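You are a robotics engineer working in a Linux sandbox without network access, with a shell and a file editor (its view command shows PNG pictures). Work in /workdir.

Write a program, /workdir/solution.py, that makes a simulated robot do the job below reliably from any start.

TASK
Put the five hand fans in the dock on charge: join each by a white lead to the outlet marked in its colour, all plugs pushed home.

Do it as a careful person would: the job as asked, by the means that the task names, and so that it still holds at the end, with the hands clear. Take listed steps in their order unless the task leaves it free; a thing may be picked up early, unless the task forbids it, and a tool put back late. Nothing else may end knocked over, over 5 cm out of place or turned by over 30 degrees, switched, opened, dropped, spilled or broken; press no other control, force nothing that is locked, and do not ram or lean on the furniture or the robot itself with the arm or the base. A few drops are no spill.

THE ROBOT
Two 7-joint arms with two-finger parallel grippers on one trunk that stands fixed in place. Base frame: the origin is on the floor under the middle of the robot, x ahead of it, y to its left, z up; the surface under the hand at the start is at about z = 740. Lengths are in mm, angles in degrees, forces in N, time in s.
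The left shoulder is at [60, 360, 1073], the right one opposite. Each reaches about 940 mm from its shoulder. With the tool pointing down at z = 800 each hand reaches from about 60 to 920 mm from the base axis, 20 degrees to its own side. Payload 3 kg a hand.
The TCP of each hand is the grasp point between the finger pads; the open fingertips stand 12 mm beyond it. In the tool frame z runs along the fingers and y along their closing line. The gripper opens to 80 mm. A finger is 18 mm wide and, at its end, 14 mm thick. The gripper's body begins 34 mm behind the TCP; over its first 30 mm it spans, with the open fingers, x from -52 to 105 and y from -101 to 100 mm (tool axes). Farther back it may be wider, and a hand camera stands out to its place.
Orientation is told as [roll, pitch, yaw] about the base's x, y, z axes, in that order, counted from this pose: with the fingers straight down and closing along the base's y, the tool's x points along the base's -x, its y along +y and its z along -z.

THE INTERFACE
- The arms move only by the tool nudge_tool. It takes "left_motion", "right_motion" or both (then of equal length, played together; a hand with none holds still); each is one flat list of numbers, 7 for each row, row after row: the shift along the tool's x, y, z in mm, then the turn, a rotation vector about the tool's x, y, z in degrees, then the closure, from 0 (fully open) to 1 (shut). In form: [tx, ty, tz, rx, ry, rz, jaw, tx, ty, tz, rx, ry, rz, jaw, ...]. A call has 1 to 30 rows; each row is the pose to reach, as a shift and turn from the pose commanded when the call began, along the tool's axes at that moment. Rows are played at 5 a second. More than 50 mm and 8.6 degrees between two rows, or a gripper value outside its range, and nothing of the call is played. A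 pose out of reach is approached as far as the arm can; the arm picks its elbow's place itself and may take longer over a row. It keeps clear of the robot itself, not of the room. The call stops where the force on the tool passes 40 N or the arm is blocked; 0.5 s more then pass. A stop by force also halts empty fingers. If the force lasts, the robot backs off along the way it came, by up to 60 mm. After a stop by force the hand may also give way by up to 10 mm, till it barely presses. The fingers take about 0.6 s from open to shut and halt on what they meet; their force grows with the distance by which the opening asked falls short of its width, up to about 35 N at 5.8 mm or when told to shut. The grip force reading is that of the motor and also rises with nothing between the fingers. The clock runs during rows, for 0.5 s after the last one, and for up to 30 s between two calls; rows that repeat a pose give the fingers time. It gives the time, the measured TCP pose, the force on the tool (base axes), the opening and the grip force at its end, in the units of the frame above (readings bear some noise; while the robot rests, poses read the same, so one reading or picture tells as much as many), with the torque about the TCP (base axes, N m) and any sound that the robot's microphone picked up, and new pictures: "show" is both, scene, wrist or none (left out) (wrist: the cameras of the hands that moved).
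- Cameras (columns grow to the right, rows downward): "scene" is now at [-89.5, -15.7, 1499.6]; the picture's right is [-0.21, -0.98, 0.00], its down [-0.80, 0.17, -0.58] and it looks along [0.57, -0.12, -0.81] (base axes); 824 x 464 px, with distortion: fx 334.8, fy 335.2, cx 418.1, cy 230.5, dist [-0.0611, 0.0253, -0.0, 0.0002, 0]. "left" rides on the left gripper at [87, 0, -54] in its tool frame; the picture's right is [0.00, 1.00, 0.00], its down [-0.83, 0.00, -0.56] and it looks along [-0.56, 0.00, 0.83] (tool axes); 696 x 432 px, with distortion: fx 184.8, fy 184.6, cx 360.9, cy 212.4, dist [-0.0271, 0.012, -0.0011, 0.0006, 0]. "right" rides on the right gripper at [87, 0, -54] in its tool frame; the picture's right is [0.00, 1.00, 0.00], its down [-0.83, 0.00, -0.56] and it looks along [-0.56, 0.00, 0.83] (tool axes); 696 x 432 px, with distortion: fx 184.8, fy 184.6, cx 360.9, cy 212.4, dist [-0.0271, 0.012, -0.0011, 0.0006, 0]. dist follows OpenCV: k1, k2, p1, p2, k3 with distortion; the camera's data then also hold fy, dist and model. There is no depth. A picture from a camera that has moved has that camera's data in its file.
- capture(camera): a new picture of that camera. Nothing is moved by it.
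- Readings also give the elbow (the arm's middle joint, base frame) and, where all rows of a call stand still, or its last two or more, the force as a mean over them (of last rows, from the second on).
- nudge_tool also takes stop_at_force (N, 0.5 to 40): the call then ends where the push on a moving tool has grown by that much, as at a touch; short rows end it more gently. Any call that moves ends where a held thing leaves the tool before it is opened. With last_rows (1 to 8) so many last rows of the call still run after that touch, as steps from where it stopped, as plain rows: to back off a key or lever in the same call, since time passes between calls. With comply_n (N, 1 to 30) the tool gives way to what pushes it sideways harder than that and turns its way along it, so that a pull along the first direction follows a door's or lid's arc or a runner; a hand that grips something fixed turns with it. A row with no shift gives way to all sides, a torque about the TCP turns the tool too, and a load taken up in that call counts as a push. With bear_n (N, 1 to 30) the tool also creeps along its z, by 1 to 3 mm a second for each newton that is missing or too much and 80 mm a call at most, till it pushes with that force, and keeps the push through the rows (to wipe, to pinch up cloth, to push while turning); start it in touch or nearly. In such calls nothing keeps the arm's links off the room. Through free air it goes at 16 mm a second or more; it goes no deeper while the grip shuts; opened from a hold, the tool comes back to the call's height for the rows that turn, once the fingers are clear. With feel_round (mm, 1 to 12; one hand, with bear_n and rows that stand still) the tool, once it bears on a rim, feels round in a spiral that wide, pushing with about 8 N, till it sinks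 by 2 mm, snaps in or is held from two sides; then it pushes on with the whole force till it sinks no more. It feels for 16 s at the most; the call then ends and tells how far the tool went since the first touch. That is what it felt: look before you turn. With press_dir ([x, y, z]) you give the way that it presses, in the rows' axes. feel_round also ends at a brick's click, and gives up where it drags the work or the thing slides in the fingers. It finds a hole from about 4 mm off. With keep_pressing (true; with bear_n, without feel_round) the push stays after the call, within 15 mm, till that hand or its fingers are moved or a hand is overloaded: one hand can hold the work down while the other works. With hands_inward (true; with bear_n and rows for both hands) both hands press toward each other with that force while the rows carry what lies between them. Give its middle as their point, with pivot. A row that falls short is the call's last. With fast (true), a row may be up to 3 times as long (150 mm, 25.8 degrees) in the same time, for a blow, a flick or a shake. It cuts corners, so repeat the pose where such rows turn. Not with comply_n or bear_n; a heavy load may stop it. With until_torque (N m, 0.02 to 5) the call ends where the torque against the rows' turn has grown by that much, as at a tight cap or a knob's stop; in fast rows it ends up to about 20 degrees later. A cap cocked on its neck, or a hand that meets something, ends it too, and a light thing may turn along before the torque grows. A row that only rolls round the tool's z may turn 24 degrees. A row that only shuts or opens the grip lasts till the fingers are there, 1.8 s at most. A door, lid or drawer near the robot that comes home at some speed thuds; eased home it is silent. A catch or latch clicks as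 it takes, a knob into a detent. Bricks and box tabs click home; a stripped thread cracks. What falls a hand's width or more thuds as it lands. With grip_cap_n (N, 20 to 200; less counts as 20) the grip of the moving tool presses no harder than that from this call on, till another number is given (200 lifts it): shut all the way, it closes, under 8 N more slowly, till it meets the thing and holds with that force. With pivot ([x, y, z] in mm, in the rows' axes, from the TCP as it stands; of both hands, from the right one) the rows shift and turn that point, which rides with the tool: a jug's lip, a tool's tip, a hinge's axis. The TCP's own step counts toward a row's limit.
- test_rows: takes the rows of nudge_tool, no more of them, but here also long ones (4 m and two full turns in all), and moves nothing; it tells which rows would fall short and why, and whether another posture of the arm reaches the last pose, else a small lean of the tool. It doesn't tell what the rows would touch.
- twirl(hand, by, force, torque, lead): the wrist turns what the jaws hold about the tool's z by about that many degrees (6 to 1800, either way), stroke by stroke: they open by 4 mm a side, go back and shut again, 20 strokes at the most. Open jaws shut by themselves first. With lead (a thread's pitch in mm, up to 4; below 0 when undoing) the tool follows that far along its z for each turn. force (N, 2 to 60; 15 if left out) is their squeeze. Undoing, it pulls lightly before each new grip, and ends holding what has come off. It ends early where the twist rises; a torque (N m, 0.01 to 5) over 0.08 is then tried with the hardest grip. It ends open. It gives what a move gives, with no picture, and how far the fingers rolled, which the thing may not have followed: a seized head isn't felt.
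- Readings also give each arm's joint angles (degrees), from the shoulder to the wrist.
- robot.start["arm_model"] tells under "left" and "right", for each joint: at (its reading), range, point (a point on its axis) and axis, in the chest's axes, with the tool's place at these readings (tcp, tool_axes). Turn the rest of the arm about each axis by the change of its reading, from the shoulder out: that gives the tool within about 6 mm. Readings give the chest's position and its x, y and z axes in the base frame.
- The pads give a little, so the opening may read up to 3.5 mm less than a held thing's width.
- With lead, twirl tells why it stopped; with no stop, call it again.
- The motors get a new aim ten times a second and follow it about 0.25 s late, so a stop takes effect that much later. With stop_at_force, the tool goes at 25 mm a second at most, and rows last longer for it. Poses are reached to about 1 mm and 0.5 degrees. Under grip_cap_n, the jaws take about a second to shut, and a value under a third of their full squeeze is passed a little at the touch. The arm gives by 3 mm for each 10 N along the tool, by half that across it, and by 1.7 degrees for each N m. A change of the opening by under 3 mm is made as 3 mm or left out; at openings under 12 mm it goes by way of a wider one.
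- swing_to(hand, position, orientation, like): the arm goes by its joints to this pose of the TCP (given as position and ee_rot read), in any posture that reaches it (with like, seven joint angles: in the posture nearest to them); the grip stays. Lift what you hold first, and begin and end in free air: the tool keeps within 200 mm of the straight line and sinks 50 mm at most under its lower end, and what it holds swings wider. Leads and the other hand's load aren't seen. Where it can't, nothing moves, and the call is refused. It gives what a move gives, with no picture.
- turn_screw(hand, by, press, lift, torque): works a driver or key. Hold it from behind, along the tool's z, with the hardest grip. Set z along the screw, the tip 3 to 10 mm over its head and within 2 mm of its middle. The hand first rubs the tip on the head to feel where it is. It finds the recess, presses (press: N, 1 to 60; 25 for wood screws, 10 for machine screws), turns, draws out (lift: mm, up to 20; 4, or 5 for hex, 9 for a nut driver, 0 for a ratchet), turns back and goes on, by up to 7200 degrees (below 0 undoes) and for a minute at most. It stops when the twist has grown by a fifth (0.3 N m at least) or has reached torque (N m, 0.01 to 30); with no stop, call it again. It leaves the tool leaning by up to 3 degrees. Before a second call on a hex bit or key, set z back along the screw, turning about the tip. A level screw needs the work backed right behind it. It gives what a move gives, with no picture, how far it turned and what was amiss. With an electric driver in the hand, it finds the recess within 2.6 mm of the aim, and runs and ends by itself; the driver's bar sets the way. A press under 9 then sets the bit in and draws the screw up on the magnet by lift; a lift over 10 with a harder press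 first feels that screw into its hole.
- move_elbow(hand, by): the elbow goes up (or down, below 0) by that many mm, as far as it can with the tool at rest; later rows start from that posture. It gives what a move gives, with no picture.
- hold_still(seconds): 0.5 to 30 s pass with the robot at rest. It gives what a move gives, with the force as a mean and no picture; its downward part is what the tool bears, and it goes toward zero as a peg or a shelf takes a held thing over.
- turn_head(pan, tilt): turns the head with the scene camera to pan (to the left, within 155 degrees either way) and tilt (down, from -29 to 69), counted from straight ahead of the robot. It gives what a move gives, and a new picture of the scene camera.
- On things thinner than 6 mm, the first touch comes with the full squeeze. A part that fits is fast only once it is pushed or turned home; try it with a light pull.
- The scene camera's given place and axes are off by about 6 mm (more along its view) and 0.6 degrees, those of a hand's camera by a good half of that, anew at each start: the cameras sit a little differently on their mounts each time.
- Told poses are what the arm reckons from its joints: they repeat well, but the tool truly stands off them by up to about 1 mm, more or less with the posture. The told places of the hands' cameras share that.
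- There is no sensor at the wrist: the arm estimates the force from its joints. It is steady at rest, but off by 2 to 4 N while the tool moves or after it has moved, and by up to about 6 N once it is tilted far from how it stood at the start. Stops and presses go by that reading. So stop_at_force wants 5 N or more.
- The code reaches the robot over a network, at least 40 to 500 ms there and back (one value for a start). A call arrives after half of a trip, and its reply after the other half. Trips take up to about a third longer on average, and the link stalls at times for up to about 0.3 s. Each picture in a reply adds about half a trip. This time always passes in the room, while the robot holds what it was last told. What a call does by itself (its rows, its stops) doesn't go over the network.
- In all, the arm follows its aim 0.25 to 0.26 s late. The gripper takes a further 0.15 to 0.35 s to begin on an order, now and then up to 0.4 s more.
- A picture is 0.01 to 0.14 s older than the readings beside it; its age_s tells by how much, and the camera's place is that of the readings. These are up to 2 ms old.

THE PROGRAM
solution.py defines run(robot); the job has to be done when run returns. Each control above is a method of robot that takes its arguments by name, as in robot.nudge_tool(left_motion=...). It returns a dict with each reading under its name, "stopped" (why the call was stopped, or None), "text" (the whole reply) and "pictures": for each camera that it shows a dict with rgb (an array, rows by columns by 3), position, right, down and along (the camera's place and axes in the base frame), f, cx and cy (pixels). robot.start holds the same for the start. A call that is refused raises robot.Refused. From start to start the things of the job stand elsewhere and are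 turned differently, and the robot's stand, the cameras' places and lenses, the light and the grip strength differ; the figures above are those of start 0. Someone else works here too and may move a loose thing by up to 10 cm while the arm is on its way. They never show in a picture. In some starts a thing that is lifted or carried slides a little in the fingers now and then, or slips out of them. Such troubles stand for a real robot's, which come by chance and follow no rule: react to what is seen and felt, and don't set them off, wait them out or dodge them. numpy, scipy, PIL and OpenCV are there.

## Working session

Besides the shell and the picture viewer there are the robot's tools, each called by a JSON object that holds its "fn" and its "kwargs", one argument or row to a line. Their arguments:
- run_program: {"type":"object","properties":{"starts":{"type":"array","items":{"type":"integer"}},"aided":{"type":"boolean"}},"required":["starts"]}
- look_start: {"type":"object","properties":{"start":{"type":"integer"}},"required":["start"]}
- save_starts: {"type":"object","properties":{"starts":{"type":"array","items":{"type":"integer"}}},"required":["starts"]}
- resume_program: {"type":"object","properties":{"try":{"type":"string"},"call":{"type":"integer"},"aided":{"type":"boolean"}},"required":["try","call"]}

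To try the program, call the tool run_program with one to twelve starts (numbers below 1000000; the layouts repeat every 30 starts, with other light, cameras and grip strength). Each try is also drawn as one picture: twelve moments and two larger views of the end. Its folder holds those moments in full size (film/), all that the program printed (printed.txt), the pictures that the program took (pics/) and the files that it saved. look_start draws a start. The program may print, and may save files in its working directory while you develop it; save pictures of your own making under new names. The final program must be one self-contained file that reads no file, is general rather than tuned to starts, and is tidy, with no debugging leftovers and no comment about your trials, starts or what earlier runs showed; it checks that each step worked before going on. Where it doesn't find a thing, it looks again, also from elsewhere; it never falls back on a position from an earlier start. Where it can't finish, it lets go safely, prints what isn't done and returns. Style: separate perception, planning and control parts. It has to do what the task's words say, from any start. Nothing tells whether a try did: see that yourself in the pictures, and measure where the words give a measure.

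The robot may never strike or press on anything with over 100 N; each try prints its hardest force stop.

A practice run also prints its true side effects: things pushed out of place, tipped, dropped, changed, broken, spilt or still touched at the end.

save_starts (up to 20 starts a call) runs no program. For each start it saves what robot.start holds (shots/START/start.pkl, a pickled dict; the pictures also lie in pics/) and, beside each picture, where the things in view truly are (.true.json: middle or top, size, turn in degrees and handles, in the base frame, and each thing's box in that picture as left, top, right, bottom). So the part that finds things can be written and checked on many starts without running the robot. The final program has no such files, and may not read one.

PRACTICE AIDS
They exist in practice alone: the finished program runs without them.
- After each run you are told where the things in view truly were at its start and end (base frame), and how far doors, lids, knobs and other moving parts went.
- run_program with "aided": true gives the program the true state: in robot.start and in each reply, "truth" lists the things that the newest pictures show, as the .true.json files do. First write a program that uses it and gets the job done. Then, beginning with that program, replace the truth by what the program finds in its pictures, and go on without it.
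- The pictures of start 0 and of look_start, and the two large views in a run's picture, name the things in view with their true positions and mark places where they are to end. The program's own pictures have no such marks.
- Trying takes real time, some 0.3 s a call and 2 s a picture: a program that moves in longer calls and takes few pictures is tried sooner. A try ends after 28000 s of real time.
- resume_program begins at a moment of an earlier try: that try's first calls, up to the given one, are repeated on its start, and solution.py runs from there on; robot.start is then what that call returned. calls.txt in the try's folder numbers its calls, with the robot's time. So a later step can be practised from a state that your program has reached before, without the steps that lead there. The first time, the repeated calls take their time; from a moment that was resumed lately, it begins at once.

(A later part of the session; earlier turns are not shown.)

```bash
cd /workdir && sed -n 288,460p src/h_job.py
```

```text
        if arm.width < 5:
            raise Setback(f"the {plug.shape.name} plug slipped out of the fingers")
        self.touch_down(arm, end)
        arm.taken_at = None

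    def regrasp(self, arm, plug, relief):
        """Change from the upright to the leaning grasp, with the loosened fingers keeping the plug in line.

        The hand follows a plug that its cord pushes out of them."""
        station = leaning_station(arm.hand, plug, relief.table)
        arm.open(plug.shape.body[1] + (4 if arm.width > plug.shape.body[1] - 2 else 9))     # room to fall flat
        arm.go(*leaning_over(arm.station, station, relief.table), stop_at_force=14.0)
        for _ in range(4):
            view = arm.look()
            plug = plug_near(view, plug, arm.dock)
            debug_plug("caged", view, plug)  #DBG
            if not plug or plug.roll > 25:
                break
            along, aside, _ = (leaning_station(arm.hand, plug, relief.table).p - station.p) @ turn(0, 0, station.yaw)
            askew = abs(wrap(heading(-plug.axis) - station.yaw))
            if abs(along) < 6 and abs(aside) < (arm.opening - plug.shape.body[1]) / 2 + 1 and askew < 22:
                station = station.shifted(along * direction(station.yaw))
                if abs(along) > 2:
                    arm.go(station.shifted(2.5 * UP), step=3)
                return self.take(arm, plug, station)
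            grasp = leaning_grasp(arm.hand, plug, relief)
            if not grasp or abs(grasp.station.yaw - station.yaw) > 45:
                break
            station = grasp.station
            arm.open(max(grasp.opening, arm.opening))
            arm.go(station.shifted(2.5 * UP), step=5, stop_at_force=14.0)
        self.let_go(arm)
        return None

    def scrape(self, arm, plug, relief):
        """Move a plug sideways with a fingertip, if there is a stroke that helps and is in reach."""
        for start, shift in scrapes(arm.hand, plug, relief)[:60:6]:
            if arm.can_follow(*self.route(arm, start), start, start.shifted(shift)):
                self.scrapes_in_a_row += 1
                debug("scrape", plug.shape.name, start.p, start.angles, shift)  #DBG
                if self.lower(arm, self.approach(arm, plug, start, 0.0)[1]) > 5.0:
                    raise Setback("the fingers met something above the plug")
                arm.move(arm.station.shifted(shift), step=3, stop_at_force=12.0)
                arm.move(arm.station.shifted(30 * UP - 0.2 * shift), step=12, rest=0)
                plug.pose = plug.pose.shifted(shift)
                return True
        return False

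    def cord_of(self, arm, survey, shape):
        """The plug in question, and its cord in space from there on, with the evidence for each point.

        The cord is followed from the other end if the plug isn't in sight."""
        plug, tether, dock = self.lead.plug(shape), self.lead.socket, arm.dock
        if not (self.lead.plugs or tether is not None):
            raise Setback("the lead isn't in sight")
        views = survey.pictures
        if not plug or dock.frame.local(plug.tail)[0] > -45:
            views = views + self.dock_views(arm, self.lead.plugs[0].tail if self.lead.plugs else tether)
        if plug:
            return plug, *follow_cord(views, dock, plug.tail, -plug.axis, 190)
        start, way = (tether + 33 * UP, UP) if tether is not None else (self.lead.plugs[0].tail, -self.lead.plugs[0].axis)
        cord, evidence = (part[::-1] for part in follow_cord(views, dock, start, way, CORD_LENGTH))
        others = [self.hole(arm, *key) for key in self.seated if key[1] != self.fan_of(self.lead)]
        if any(np.linalg.norm(cord[:30] - hole - 45 * UP, axis=1).min() < 25 for hole in others):
            raise Setback(f"the {shape.name} plug's cord can't be told from one that is plugged in")
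        outward = heading(cord[0] - cord[8])
        plug = Plug(shape, lying(shape, cord[0] + 20 * direction(outward), outward, dock.table))
        return plug, cord[:38], evidence[:38]

    def plan_haul(self, arm, survey, shape, hole):
        """A grasp on the cord near this plug, a resting place and the way there, all in reach; or None."""
        plug, cord, evidence = self.cord_of(arm, survey, shape)
        debug("cord", arm.dock.frame.local(cord[::6]).round().tolist(), evidence.mean())  #DBG
        relief = Relief(survey, self.leads, plug, with_own_cord=False)
        avoid = self.tried_places + [(other.pose.p, 55.0) for other in {plug, *survey.plugs}]
        grasps = cord_grasps(arm.hand, cord, evidence, Relief(survey, self.leads))
        grasps = [g for g in grasps if all(np.linalg.norm(g.station.p - p) > 12 for p in self.tried_grasps)]
        limits = (60 + 10 * self.setbacks, 100, CORD_LENGTH if self.lead.socket is None else 0)
        for grasp in next(filter(None, ([g for g in grasps if g.slack <= limit] for limit in limits)), [])[:40:8]:
            k = int(grasp.slack / CORD_STEP)
            for _, place in resting_places(arm.hand, plug, self.lead, relief, (arm.dock.edge + 45, -65), hole, avoid,
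                                           CORD_LENGTH - 60 - grasp.slack)[:12]:
                way = hauling_way(arm.hand, grasp, plug, cord[k] - cord[k - 2], place, relief, self.lead.socket)
                if way and arm.can_follow(*self.route(arm, grasp.station), grasp.station, *way):
                    return grasp, place, way
        return None

    def haul(self, arm, survey, shape, hole):
        """Lift a plug that can't be seen or got at by its cord, and lay it down in the open."""
        plan = self.plan_haul(arm, survey, shape, hole)
        if not plan:
            return False
        grasp, place, way = plan
        debug("haul", grasp.slack, grasp.cost, grasp.station.p, grasp.station.yaw, place.p, heading(-place.R[:, 0]))  #DBG
        self.tried_grasps.append(grasp.station.p)
        arm.opening = grasp.opening
        arm.go(*self.route(arm, grasp.station), grasp.station.shifted(45 * UP), step=32)
        self.touch_down(arm, arm.close_in(grasp.station, (16,)), 2.0)
        width = arm.shut(gently=True)
        debug("grip", width)  #DBG
        if not 1.0 < width < 7.5:
            raise Setback("the fingers missed the cord")
        self.tried_places.append((place.p, 30.0))
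        self.scrapes_in_a_row = 0
        arm.move(*way, step=5, stop_at_force=8.0)
        debug_after(self, arm)  #DBG
        self.let_go(arm)
        return True

    def plan_layout(self, arm, plug, relief, stages, places, bare, turned=False):
        """A way, all in reach, to lift a lead by this plug and to lay it out on one of these places; or None.

        relief is the table as it is, and bare the table without the lead."""
        for grasp in self.best_grasps(arm, plug, relief, CLEAN, (0, -15, 15, -32, 32)):
            approach = self.route(arm, grasp.station) + [grasp.station]
            for small, large in places if arm.can_follow(*approach, grasp.station.shifted(70 * UP)) else []:
                ends = (small, large) if plug.shape is SMALL else (large, small)
                way = spreading_way(arm.hand, grasp.station, plug, stages, *ends, plug.on_edge != turned, bare)
                if arm.can_follow(*approach, *way):
                    debug("layout", arm.hand, plug.shape.name, grasp.cost, grasp.station.angles, way[-1].angles, arm.dock.frame.local([small.p, large.p]).round().tolist())  #DBG
                    return Layout(plug, grasp, way, small, large)
        return None

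    def lay_out(self, arm, lead, layout, stations):
        arm.go(*stations, within=25, step=16, rest=0)
        lead.small, lead.large, lead.cord = Plug(SMALL, layout.small, 0.5), Plug(LARGE, layout.large, 0.5), None
        self.carries_in_a_row = 0
        self.let_go(arm)

    def spread(self, arm, survey, hole, by=None):
        """Lift the lead by a plug till it hangs free of coils and twists, and lay it out straight."""
        lead = self.lead
        if lead.socket is not None or self.spreads >= 4:
            return False
        bare, foot = Relief(survey, self.leads).without(lead.plugs, lead.cord), lifting_foot(arm.dock, lead)
        places = straight_places(arm.hand, bare, hole, self.tried_places)
        for plug in [by] if by else lead.plugs[::-1 if self.spreads % 3 < 2 else 1]:
            stages = [(0.65 * plug.pose.p + 0.35 * foot, 125), (foot, 250), (foot, HANGING_HEIGHT)]
            layout = self.plan_layout(arm, plug, Relief(survey, self.leads, plug), stages, places, bare,
                                      turned=self.spreads == 1 and lead.plugs[0].on_edge)
            if layout:
                self.spreads += 1
                self.grip(arm, plug, layout.grasp)
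                self.tried_places.append((layout.small.p, 30.0))
                self.lay_out(arm, lead, layout, layout.way)
                return True
        return False

    def unhitch(self, arm, survey, hole):
        """Where the lead lies deep in another, and under that one's front leg, either might hook the other when it
        is lifted. That leg is laid aside; then this lead comes free by its large plug, or the other by its small."""
        lead, other = self.lead, not self.hitch_ruled_out and entangled_with(self.lead, self.leads)
        crossing = other and other.large and len(lead.plugs) == 2 and first_crossing(survey, lead.small, other.large)
        if not crossing:
            return False
        plug, relief = other.large, Relief(survey, self.leads, other.large)
        stations = [camera_station(crossing[0] + (x, y, 140), arm.dock.yaw, 0)
                    for x, y in ((-40, -55), (0, 0), (-40, 55), (-90, 0))]
        views = [self.look_from(arm, clear_of(relief, station)) for station in stations]
        for grasp in self.best_grasps(arm, plug, relief, 2 * CLEAN) if lies_under(views, *crossing) else []:
            for place, way in unfolding_ways(arm.hand, grasp.station, plug, lead.small, relief):
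                if arm.can_follow(*self.route(arm, grasp.station), grasp.station, *way):
                    debug("unfold", grasp.cost, grasp.station.angles, arm.dock.frame.local(place.p), way[-1].angles)  #DBG
                    self.grip(arm, plug, grasp)
                    arm.go(*way, within=35, step=12, rest=0)
                    plug.pose, other.cord, self.hitch_ruled_out = place, None, True
                    self.let_go(arm)
                    if not self.spread(self.take_over(arm.hand), survey, hole, by=lead.large):
                        self.lead = other
                    return True
        self.hitch_ruled_out = True
        return False
```

```bash
cd /workdir && cat src/a_base.py src/b_view.py && cat src/d_plug.py
```

```text
"""Put five hand fans on charge: join each to the outlet of its colour with a white lead.

Parts: shapes of things, perception, planning, control, and the job itself.
Lengths are in mm, angles in degrees, forces in N; points are in the base frame.
"""
import contextlib
import copy
import itertools
import re
from dataclasses import dataclass, replace
from functools import cached_property, lru_cache

import cv2
import numpy as np
from scipy import ndimage, sparse
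from scipy.linalg import block_diag
from scipy.optimize import least_squares, linear_sum_assignment
from scipy.sparse.csgraph import dijkstra
from scipy.spatial.transform import Rotation


# ============================================================================
# Geometry and the shapes of things
# ============================================================================

UP = np.array([0.0, 0.0, 1.0])
SIDE = {"left": 1, "right": -1}
SHOULDER = np.array([60.0, 360.0, 1073.0])      # the left one
TOOL_DOWN = np.diag([-1.0, 1.0, -1.0])
CAMERA_IN_TOOL = np.array([87.0, 0.0, -54.0])
CAMERA_DOWN_TILT = -34.0     # tool tilt at which the wrist camera looks straight down
FULL_OPENING = 80.0

# The dock's frame: origin on top of the hub at its middle outlet, x toward the fans, y along the rows.
ROW = np.arange(2, -3, -1)
OUTLET_PITCH, FAN_PITCH = 45.0, 110.0
HUB_HEIGHT, PLATE_HEIGHT = 34.0, 8.0
LABEL_X, LABEL_SIZE = -21.0, (13.0, 33.0)
RIM_SIZE = (6.2, 13.6)
SOCKET_X, SOCKET_Z, SOCKET_SIZE = 117.0, 6.5, (3.3, 9.0)
# Boxes round the hub, the plate, and each fan's loop, handle, cradle and head.
DOCK_BOXES = [((-29, -120, -HUB_HEIGHT), (28, 120, 1)), ((26, -296, -HUB_HEIGHT), (240, 296, PLATE_HEIGHT - HUB_HEIGHT))]
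DOCK_BOXES += [((x0, k * FAN_PITCH - half, -HUB_HEIGHT), (x1, k * FAN_PITCH + half, top)) for k in ROW
               for x0, x1, half, top in ((29, 52, 17, 4), (50, 130, 18, 9), (54, 81, 27, -7), (127, 226, 52, 17))]
CORD_LENGTH, CORD_RADIUS = 350.0, 2.0


def rounded_bar(start, end, width, thickness, radius):
    angles = np.radians(np.arange(15, 360, 30))
    y = np.sign(np.cos(angles)) * (width / 2 - radius) + 1.03 * radius * np.cos(angles)
    z = np.sign(np.sin(angles)) * (thickness / 2 - radius) + 1.03 * radius * np.sin(angles)
    return np.array([(x, a, b) for x in (start, end) for a, b in zip(y, z)])


@dataclass(frozen=True)
class PlugShape:
    """Length, width and thickness of the metal tip and of the body; length and width of the cord's sleeve."""
    name: str
    tip: tuple
    body: tuple
    sleeve: tuple

    @property
    def length(self):
        return self.tip[0] + self.body[0] + self.sleeve[0]

    @cached_property
    def parts(self):
        """Corners of tip, body and sleeve in the plug's frame: x toward the tip, y across its width."""
        front = self.length / 2
        neck, back = front - self.tip[0], self.sleeve[0] - front
        return [rounded_bar(neck, front, *self.tip[1:], 0.6), rounded_bar(back, neck, *self.body[1:], 1.8),
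                rounded_bar(-front, back, self.sleeve[1], self.sleeve[1], self.sleeve[1] / 2)]


LARGE = PlugShape("large", (9.0, 12.0, 4.5), (28.0, 17.0, 9.0), (9.0, 7.0))
SMALL = PlugShape("small", (7.0, 8.3, 2.5), (24.0, 13.0, 7.5), (9.0, 6.0))


def vec(*values):
    return np.array(values, float)


def unit(v):
    return np.asarray(v, float) / np.linalg.norm(v)


def turn(*rotvec):
    return Rotation.from_rotvec(rotvec, degrees=True).as_matrix()


def rotvec_of(matrix):
    return Rotation.from_matrix(matrix).as_rotvec(degrees=True)


def wrap(angle):
    return (angle + 180.0) % 360.0 - 180.0


def heading(v):
    return np.degrees(np.arctan2(v[1], v[0]))


def direction(angle):
    return vec(np.cos(np.radians(angle)), np.sin(np.radians(angle)), 0.0)


def box_corners(low, high):
    return np.array(list(itertools.product(*zip(low, high))), float)


def tool_axes(yaw=0.0, tilt=0.0, roll=0.0):
    """Fingers down, then swung forward by tilt (the camera's side goes low), sideways by roll, and turned by yaw."""
    return Rotation.from_euler("yxz", (-tilt, roll, yaw), degrees=True).as_matrix() @ TOOL_DOWN


@dataclass
class Pose:
    p: np.ndarray
    R: np.ndarray

    def apply(self, points):
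        return self.p + np.asarray(points, float) @ self.R.T

    def local(self, points):
        return (np.asarray(points, float) - self.p) @ self.R

    def __matmul__(self, other):
        return Pose(self.apply(other.p), self.R @ other.R)

    def inverse(self):
        return Pose(-self.p @ self.R, self.R.T)

    def shifted(self, shift):
        return Pose(self.p + shift, self.R)

    def nudged(self, change):
        """Shifted by change[:3] along, and turned by change[3:] about, its own axes."""
        return Pose(self.apply(change[:3]), self.R @ turn(*change[3:]))


def finger_hulls(opening):
    """Convex pieces of both fingers, in tool axes."""
    sections = [(12, 9, 0, 14), (-4, 9, 0, 15), (-16, 11, 4, 27), (-34, 13, 6, 34)]
    hulls = []
    for side in (1, -1):
        rings = [[(sx * x, side * (opening / 2 + y), z) for sx in (1, -1) for y in (inner, outer)]
                 for z, x, inner, outer in sections]
        hulls += [np.array(a + b, float) for a, b in zip(rings, rings[1:])]
    return hulls


# ============================================================================
# Perception: pictures
# ============================================================================

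class View:
    """A picture with its camera's pose (axes right, down, along) and the state of the hand that took it."""

    def __init__(self, picture, mount=np.zeros(6), tool=None, opening=None):
        self.rgb = picture["rgb"].astype(np.float32)
        self.whiteness = cv2.GaussianBlur(np.log(self.rgb.min(2) + 30), (0, 0), 0.5)
        u, _, vt = np.linalg.svd(np.column_stack([picture["right"], picture["down"], picture["along"]]))
        self.told = Pose(np.array(picture["position"], float), u @ vt)
        self.camera = self.told.nudged(mount)
        self.focal = vec(picture["f"], picture.get("fy", picture["f"]))
        self.centre = vec(picture["cx"], picture["cy"])
        self.dist = np.array(picture.get("dist", np.zeros(5)), float)
        self.tool, self.opening = tool, opening
        self.clear = np.ones(self.rgb.shape[:2], np.float32)
        self.clear[[0, 1, -2, -1]] = self.clear[:, [0, 1, -2, -1]] = 0
        if tool is not None:
            self._mask_hand()

    @cached_property
    def white_level(self):
        return np.percentile(self.whiteness[self.clear > 0], 99.5)

    def _mask_hand(self):
        hidden = np.zeros(self.clear.shape, np.uint8)
        for hull in finger_hulls(self.opening):
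            cv2.fillConvexPoly(hidden, cv2.convexHull(self.project(self.tool.apply(hull)).astype(np.int32)), 1)
        rim = self.project(self.tool.apply([(24, y, -34) for y in np.linspace(-102, 102, 15)]))
        hidden[int(rim[:, 1].min()):] = 1
        self.clear[cv2.dilate(hidden, np.ones((9, 9), np.uint8)) > 0] = 0

    def without(self, boxes):
        """This view with what these boxes (each as its eight corners) cover marked as hidden."""
        view = copy.copy(self)
        view.clear = self.clear.copy()
        for corners in boxes:
            rim = (corners[:, None, None] + (corners - corners[:, None])[:, :, None]
                   * np.linspace(0, 1, 12)[:, None]).reshape(-1, 3)
            rim = rim[self.camera.local(rim)[:, 2] > 0.25 * np.linalg.norm(rim - self.camera.p, axis=1)]
            if len(rim) > 2:
                cv2.fillConvexPoly(view.clear, cv2.convexHull(self.project(rim).astype(np.int32)), 0)
        return view

    def project(self, points, camera=None):
        local = (camera or self.camera).local(points)
        depth = np.maximum(local[..., 2], 1e-3)
        x, y = np.clip(local[..., 0] / depth, -3, 3), np.clip(local[..., 1] / depth, -3, 3)
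        k1, k2, p1, p2, k3 = self.dist
        r2 = x * x + y * y
        k = 1 + r2 * (k1 + r2 * (k2 + r2 * k3))
        return self.centre + self.focal * np.stack([x * k + 2 * p1 * x * y + p2 * (r2 + 2 * x * x),
                                                    y * k + 2 * p2 * x * y + p1 * (r2 + 2 * y * y)], -1)

    def sample(self, points, image=None, smooth=cv2.INTER_LINEAR):
        """The picture's (or another image's) values where these points appear."""
        pixels = self.project(points).astype(np.float32)
        grid = pixels if pixels.ndim == 3 else pixels.reshape(1, -1, 2)
        values = cv2.remap(self.rgb if image is None else image, grid, None, smooth)
        return values if pixels.ndim == 3 else values[0]

    def sees(self, points):
        return self.sample(points, self.clear) > 0.99


def plane_grid(frame, xs, ys, z=0.0):
    """Points of a frame's plane z, as an image with x along the rows and y along the columns."""
    x, y = np.meshgrid(xs, ys, indexing="ij")
    return frame.apply(np.stack([x, y, np.full(x.shape, z)], -1))


def peak(score):
    """Place of a map's maximum, to a fraction of a cell, or None if it lies on the border."""
    i, j = np.unravel_index(np.argmax(score), score.shape)
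    if not (0 < i < score.shape[0] - 1 and 0 < j < score.shape[1] - 1):
        return None
    shift = lambda a, b, c: 0.5 * (a - c) / min(a - 2 * b + c, -1e-9)
    return vec(i + shift(*score[i - 1:i + 2, j]), j + shift(*score[i, j - 1:j + 2]))


# ============================================================================
# Perception: plugs
# ============================================================================

@dataclass(eq=False)
class Plug:
    shape: PlugShape
    pose: Pose
    score: float = 0.0

    @property
    def axis(self):
        return self.pose.R[:, 0]

    @property
    def roll(self):
        """0 when it lies flat, 90 when it stands on its edge."""
        return np.degrees(np.arctan2(abs(self.pose.R[2, 1]), abs(self.pose.R[2, 2])))

    @property
    def on_edge(self):
        return self.roll > 50

    @property
    def pitch(self):
        return np.degrees(np.arcsin(self.axis[2]))

    @property
    def lowest(self):
        return self.pose.apply(np.vstack(self.shape.parts))[:, 2].min()

    @property
    def tail(self):
        return self.pose.p - self.axis * self.shape.length / 2

    def spine(self, n=9):
        return self.pose.p + np.outer(np.linspace(-0.5, 0.5, n) * self.shape.length, self.axis)


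SHADED_SHARE = 0.45   # of the body's lower half, which is too dark to count


def silhouette(view, shape, pose):
    """Points of the plug's outline in this picture (plug frame), their outward normals there, and their parts."""
    parts, toward = np.array(shape.parts), unit(pose.local(view.camera.p))
    if abs(toward[2]) > 0.5:        # the metal's flanks mirror the surroundings; only its broad face is light
        parts[0, :, 2] = np.sign(toward[2]) * shape.tip[2] / 2
    parts[1] -= SHADED_SHARE * np.outer(np.minimum(parts[1, :, 1:] @ pose.R[2, 1:], 0), pose.R[2] * (0, 1, 1))
    pixels = view.project(pose.apply(parts))
    rings = [cv2.convexHull(p.astype(np.float32), returnPoints=False)[:, 0] for p in pixels]
    borders = []
    for p, ring in zip(pixels, rings):
        edges = np.roll(p[ring], -1, 0) - p[ring]
        lengths = np.linalg.norm(edges, axis=1) + 1e-9
        borders.append((p[ring], edges[:, ::-1] * (1, -1) / lengths[:, None], lengths))
    result = []
    for part, (ring, (corners, normals, lengths)) in enumerate(zip(rings, borders)):
        ends = np.cumsum(lengths)
        along = (np.arange(24) + 0.5) * ends[-1] / 24 if part != 1 else (np.arange(56) + 0.5) * ends[-1] / 56
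        edge = np.searchsorted(ends, along)
        share = ((ends[edge] - along) / lengths[edge])[:, None]
        a, b = ring[edge], np.roll(ring, -1)[edge]
        points = parts[part][a] * share + parts[part][b] * (1 - share)
        places = pixels[part][a] * share + pixels[part][b] * (1 - share)
        keep = points[:, 0] > 0.5 - shape.length / 2
        for other, (corners_, normals_, _) in enumerate(borders):
            if other != part:
                keep &= (places @ normals_.T - (corners_ * normals_).sum(1)).max(1) > 0.7
        result.append((points[keep], normals[edge][keep], np.full(keep.sum(), part)))
    return [np.concatenate(column) for column in zip(*result)]


def find_edges(view, pixels, normals, reach, either_way=False):
    """Along each normal, the offset of the step from light to dark, and its height."""
    steps = np.arange(-reach - 1, reach + 1.01, 0.5)
    grid = (pixels[:, None] + normals[:, None] * steps[:, None]).astype(np.float32)
    profile = cv2.remap(view.whiteness, grid, None, cv2.INTER_LINEAR)
    visible = cv2.remap(view.clear, grid[:, len(steps) // 2, None], None, cv2.INTER_LINEAR)[:, 0] > 0.99
    drop = profile[:, :-4] - profile[:, 4:]
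    drop = np.abs(drop) if either_way else drop
    steps = steps[2:-2]
    i = np.clip(np.argmax(drop * np.exp(-0.5 * (steps / reach) ** 2), axis=1), 1, len(steps) - 2)
    a, b, c = (drop[np.arange(len(i)), i + k] for k in (-1, 0, 1))
    return steps[i] + np.clip(0.25 * (a - c) / np.minimum(a - 2 * b + c, -1e-6), -0.5, 0.5), b, visible


EDGE_BIAS = 0.35     # pixels by which blur makes a white thing look larger


def fit_plug(views, shape, pose, prior, reaches=(4, 3, 2, 2, 1.5), either_way=False):
    """Move a plug till its outline lies on the edges in all pictures; prior(pose) gives further residuals.

    Each picture may be off by about a pixel against the others."""
    probes, count = np.eye(6) * 0.1, len(views)
    slips, score = np.zeros((count, 2)), 0.0
    damping = np.diag([0.1, 0.1, 0.1, 0.002, 0.005, 0.005] + [0.0] * 2 * count)
    for reach in reaches:
        moved = [pose] + [pose.nudged(d) for d in probes]
        rest = np.array([prior(m) for m in moved])
        rows = [block_diag((rest[1:] - rest[0]).T / 0.1, np.eye(2 * count) / 0.6)]
        wanted, marks = [-rest[0], -slips.ravel() / 0.6], []
        for view, slip, own in zip(views, slips, np.eye(count)):
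            points, normals, parts = silhouette(view, shape, pose)
            pixels = view.project(np.array([m.apply(points) for m in moved])) + slip
            offset, height, visible = find_edges(view, pixels[0], normals, reach, either_way)
            offset -= EDGE_BIAS
            quality = np.clip(height / (0.25 if either_way else 0.6), 0, 1) * visible
            weight = quality * np.where(parts == 1, 1.0, 0.6) / np.sqrt(1 + (offset / (0.35 * reach)) ** 2) / 1.2
            slopes = np.hstack([((pixels[1:] - pixels[0]) * normals).sum(2).T / 0.1, np.kron(own, normals)])
            rows.append(slopes * weight[:, None])
            wanted.append(offset * weight)
            marks.append(np.column_stack([quality * np.exp(-0.5 * (offset / 0.7) ** 2), parts])[visible])
        marks = np.vstack(marks)
        if len(marks) < 25:
            return Plug(shape, pose, 0.0)
        score = sum(share * marks[marks[:, 1] == part, 0].sum() / max((marks[:, 1] == part).sum(), 3)
                    for part, share in enumerate((0.2, 0.6, 0.2)))
        a, b = np.vstack(rows), np.concatenate(wanted)
        change = np.linalg.solve(a.T @ a + damping, a.T @ b)
        pose, slips = pose.nudged(change[:6]), slips + change[6:].reshape(-1, 2)
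    return Plug(shape, pose, score)


def rate_filling(views, plug):
    """Lower a plug's score by the share of its body that doesn't look light."""
    (length, width, thickness), start = plug.shape.body, plug.shape.sleeve[0] - plug.shape.length / 2
    inside = plug.pose.apply([(start + x, y * (width / 2 - 2.5), z * (thickness / 2 - 2.5))
                              for x in np.linspace(3, length - 3, 6) for y in (-1, 0, 1) for z in (-1, 1)])
    around = plug.pose.p + 24 * np.array([direction(a) for a in range(0, 360, 15)])
    light = []
    for view in views:
        levels = view.sample(inside, view.whiteness)[view.sees(inside)]
        if len(levels):
            ground = np.percentile(view.sample(around, view.whiteness), 25)
            light.append(levels > 0.5 * (ground + np.percentile(levels, 75)))
    plug.score *= np.concatenate(light).mean() ** 2 if light else 0.0
    return plug


def keeping_level(start, firmness=1.0):
    """Prior for a plug that may slide and swing about the vertical, but keeps its height and its lean."""
    return lambda pose: firmness * np.append((pose.p[2] - start.p[2]) / 0.15, (pose.R[2] - start.R[2]) / 0.005)


def lying(shape, place, yaw, height, on_edge=False):
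    return Pose(vec(place[0], place[1], height + shape.body[1 if on_edge else 2] / 2),
                turn(0, 0, yaw) @ turn(90 * on_edge, 0, 0))


def best_views(views, place, count=3):
    """The pictures that show this place best: near, from above, and not hidden by the hand."""
    around = place + box_corners((-14, -14, 0), (14, 14, 0))
    def cost(view):
        ray = view.camera.p - place
        return np.linalg.norm(ray) ** 2 / max(ray[2], 1.0) + 400 * (1 - view.sees(around).mean())
    ranked = sorted((v for v in views if v.sees(around).any()), key=cost)
    return [v for v in ranked[:count] if cost(v) < 2.2 * cost(ranked[0])]


def refit(views, plug, reaches, firmness=1.0):
    return rate_filling(views, fit_plug(views, plug.shape, plug.pose, keeping_level(plug.pose, firmness), reaches))


def best_of(plugs):
    return max(plugs, key=lambda plug: plug.score)


def identify_plug(views, place, yaw, height):
    """The plug that best explains the pictures near this place, pointing along yaw or against it.

    It is taken to rest level at this height, flat or on edge, unless another pose fits clearly better."""
    views = best_views(views, vec(place[0], place[1], height))
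    if not views:
        return None
    tries = [refit(views, Plug(shape, lying(shape, place, yaw + flip, height + 0.5, on_edge)), (4, 3, 2))
             for shape in (LARGE, SMALL) for flip in (0, 180) for on_edge in (False, True)]
    merit = lambda plug: plug.score - 0.08 * (plug.roll > 45)
    tries.sort(key=merit, reverse=True)
    level = refit(views, tries[0], (1.5, 1.5))
    if level.score < 0.75:
        level = max((refit(views, Plug(t.shape, t.pose.shifted(turn(0, 0, yaw) @ shift)), (2, 1.5, 1.5))
                     for t in tries[:3] for shift in ((0, 0, 0), (4, 0, 0), (-4, 0, 0), (0, 2.5, 0), (0, -2.5, 0))),
                    key=merit)
    if level.score > 0.75 or len(views) < 2:
        return level
    free = best_of(refit(views, t, (4, 3, 2, 2, 1.5), 0.03) for t in tries[:2] + [level])
    return free if free.score > level.score + 0.13 else level


def plug_in_fingers(view, expected):
    """The held plug as the hand's own camera shows it, near the pose that is expected."""
    def prior(pose):
        offset = expected.pose.local(pose.p)
        return np.concatenate([offset / (20, 1.5, 0.4), rotvec_of(expected.pose.R.T @ pose.R) / (0.5, 1.5, 4)])
    tries = [fit_plug([view], expected.shape, expected.pose.nudged(vec(shift, 0, 0, 0, 0, 0)), prior,
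                      (3, 2, 1.5, 1.5), either_way=True) for shift in (0, -3, 3, -6, 6, -9, 9)]
    return max(tries, key=lambda plug: plug.score - 0.005 * np.linalg.norm(plug.pose.p - expected.pose.p))


def gone_from(views, shape, hole, forward):
    """Whether these pictures show that no plug stands in this hole: in all of them its body would look light, and
    less tinted than the handle or label in front of the hole."""
    def shades(points):
        return np.vstack([np.log(view.sample(points)[view.sees(points)] + 30) - view.white_level for view in views])
    views = sorted(views, key=lambda view: np.linalg.norm(view.camera.p - hole))[:3]
    body = shades(hole + np.outer(np.linspace(5, shape.body[0] - 3, 6), UP))
    patch = shades(hole - 21 * forward + box_corners((-3, -9, 0), (3, 9, 0)))
    if len(body) < 6 or len(patch) < 6:
        return False
    tint = np.median(patch - patch.mean(1, keepdims=True), axis=0)
    white = (body.min(1) > -0.6) & (body @ tint < 0.7 * tint @ tint)
    debug("  stands", shape.name, np.mean(white)) if np.mean(white) < 0.9 else 0  #DBG
    return np.mean(white) < 0.35
```

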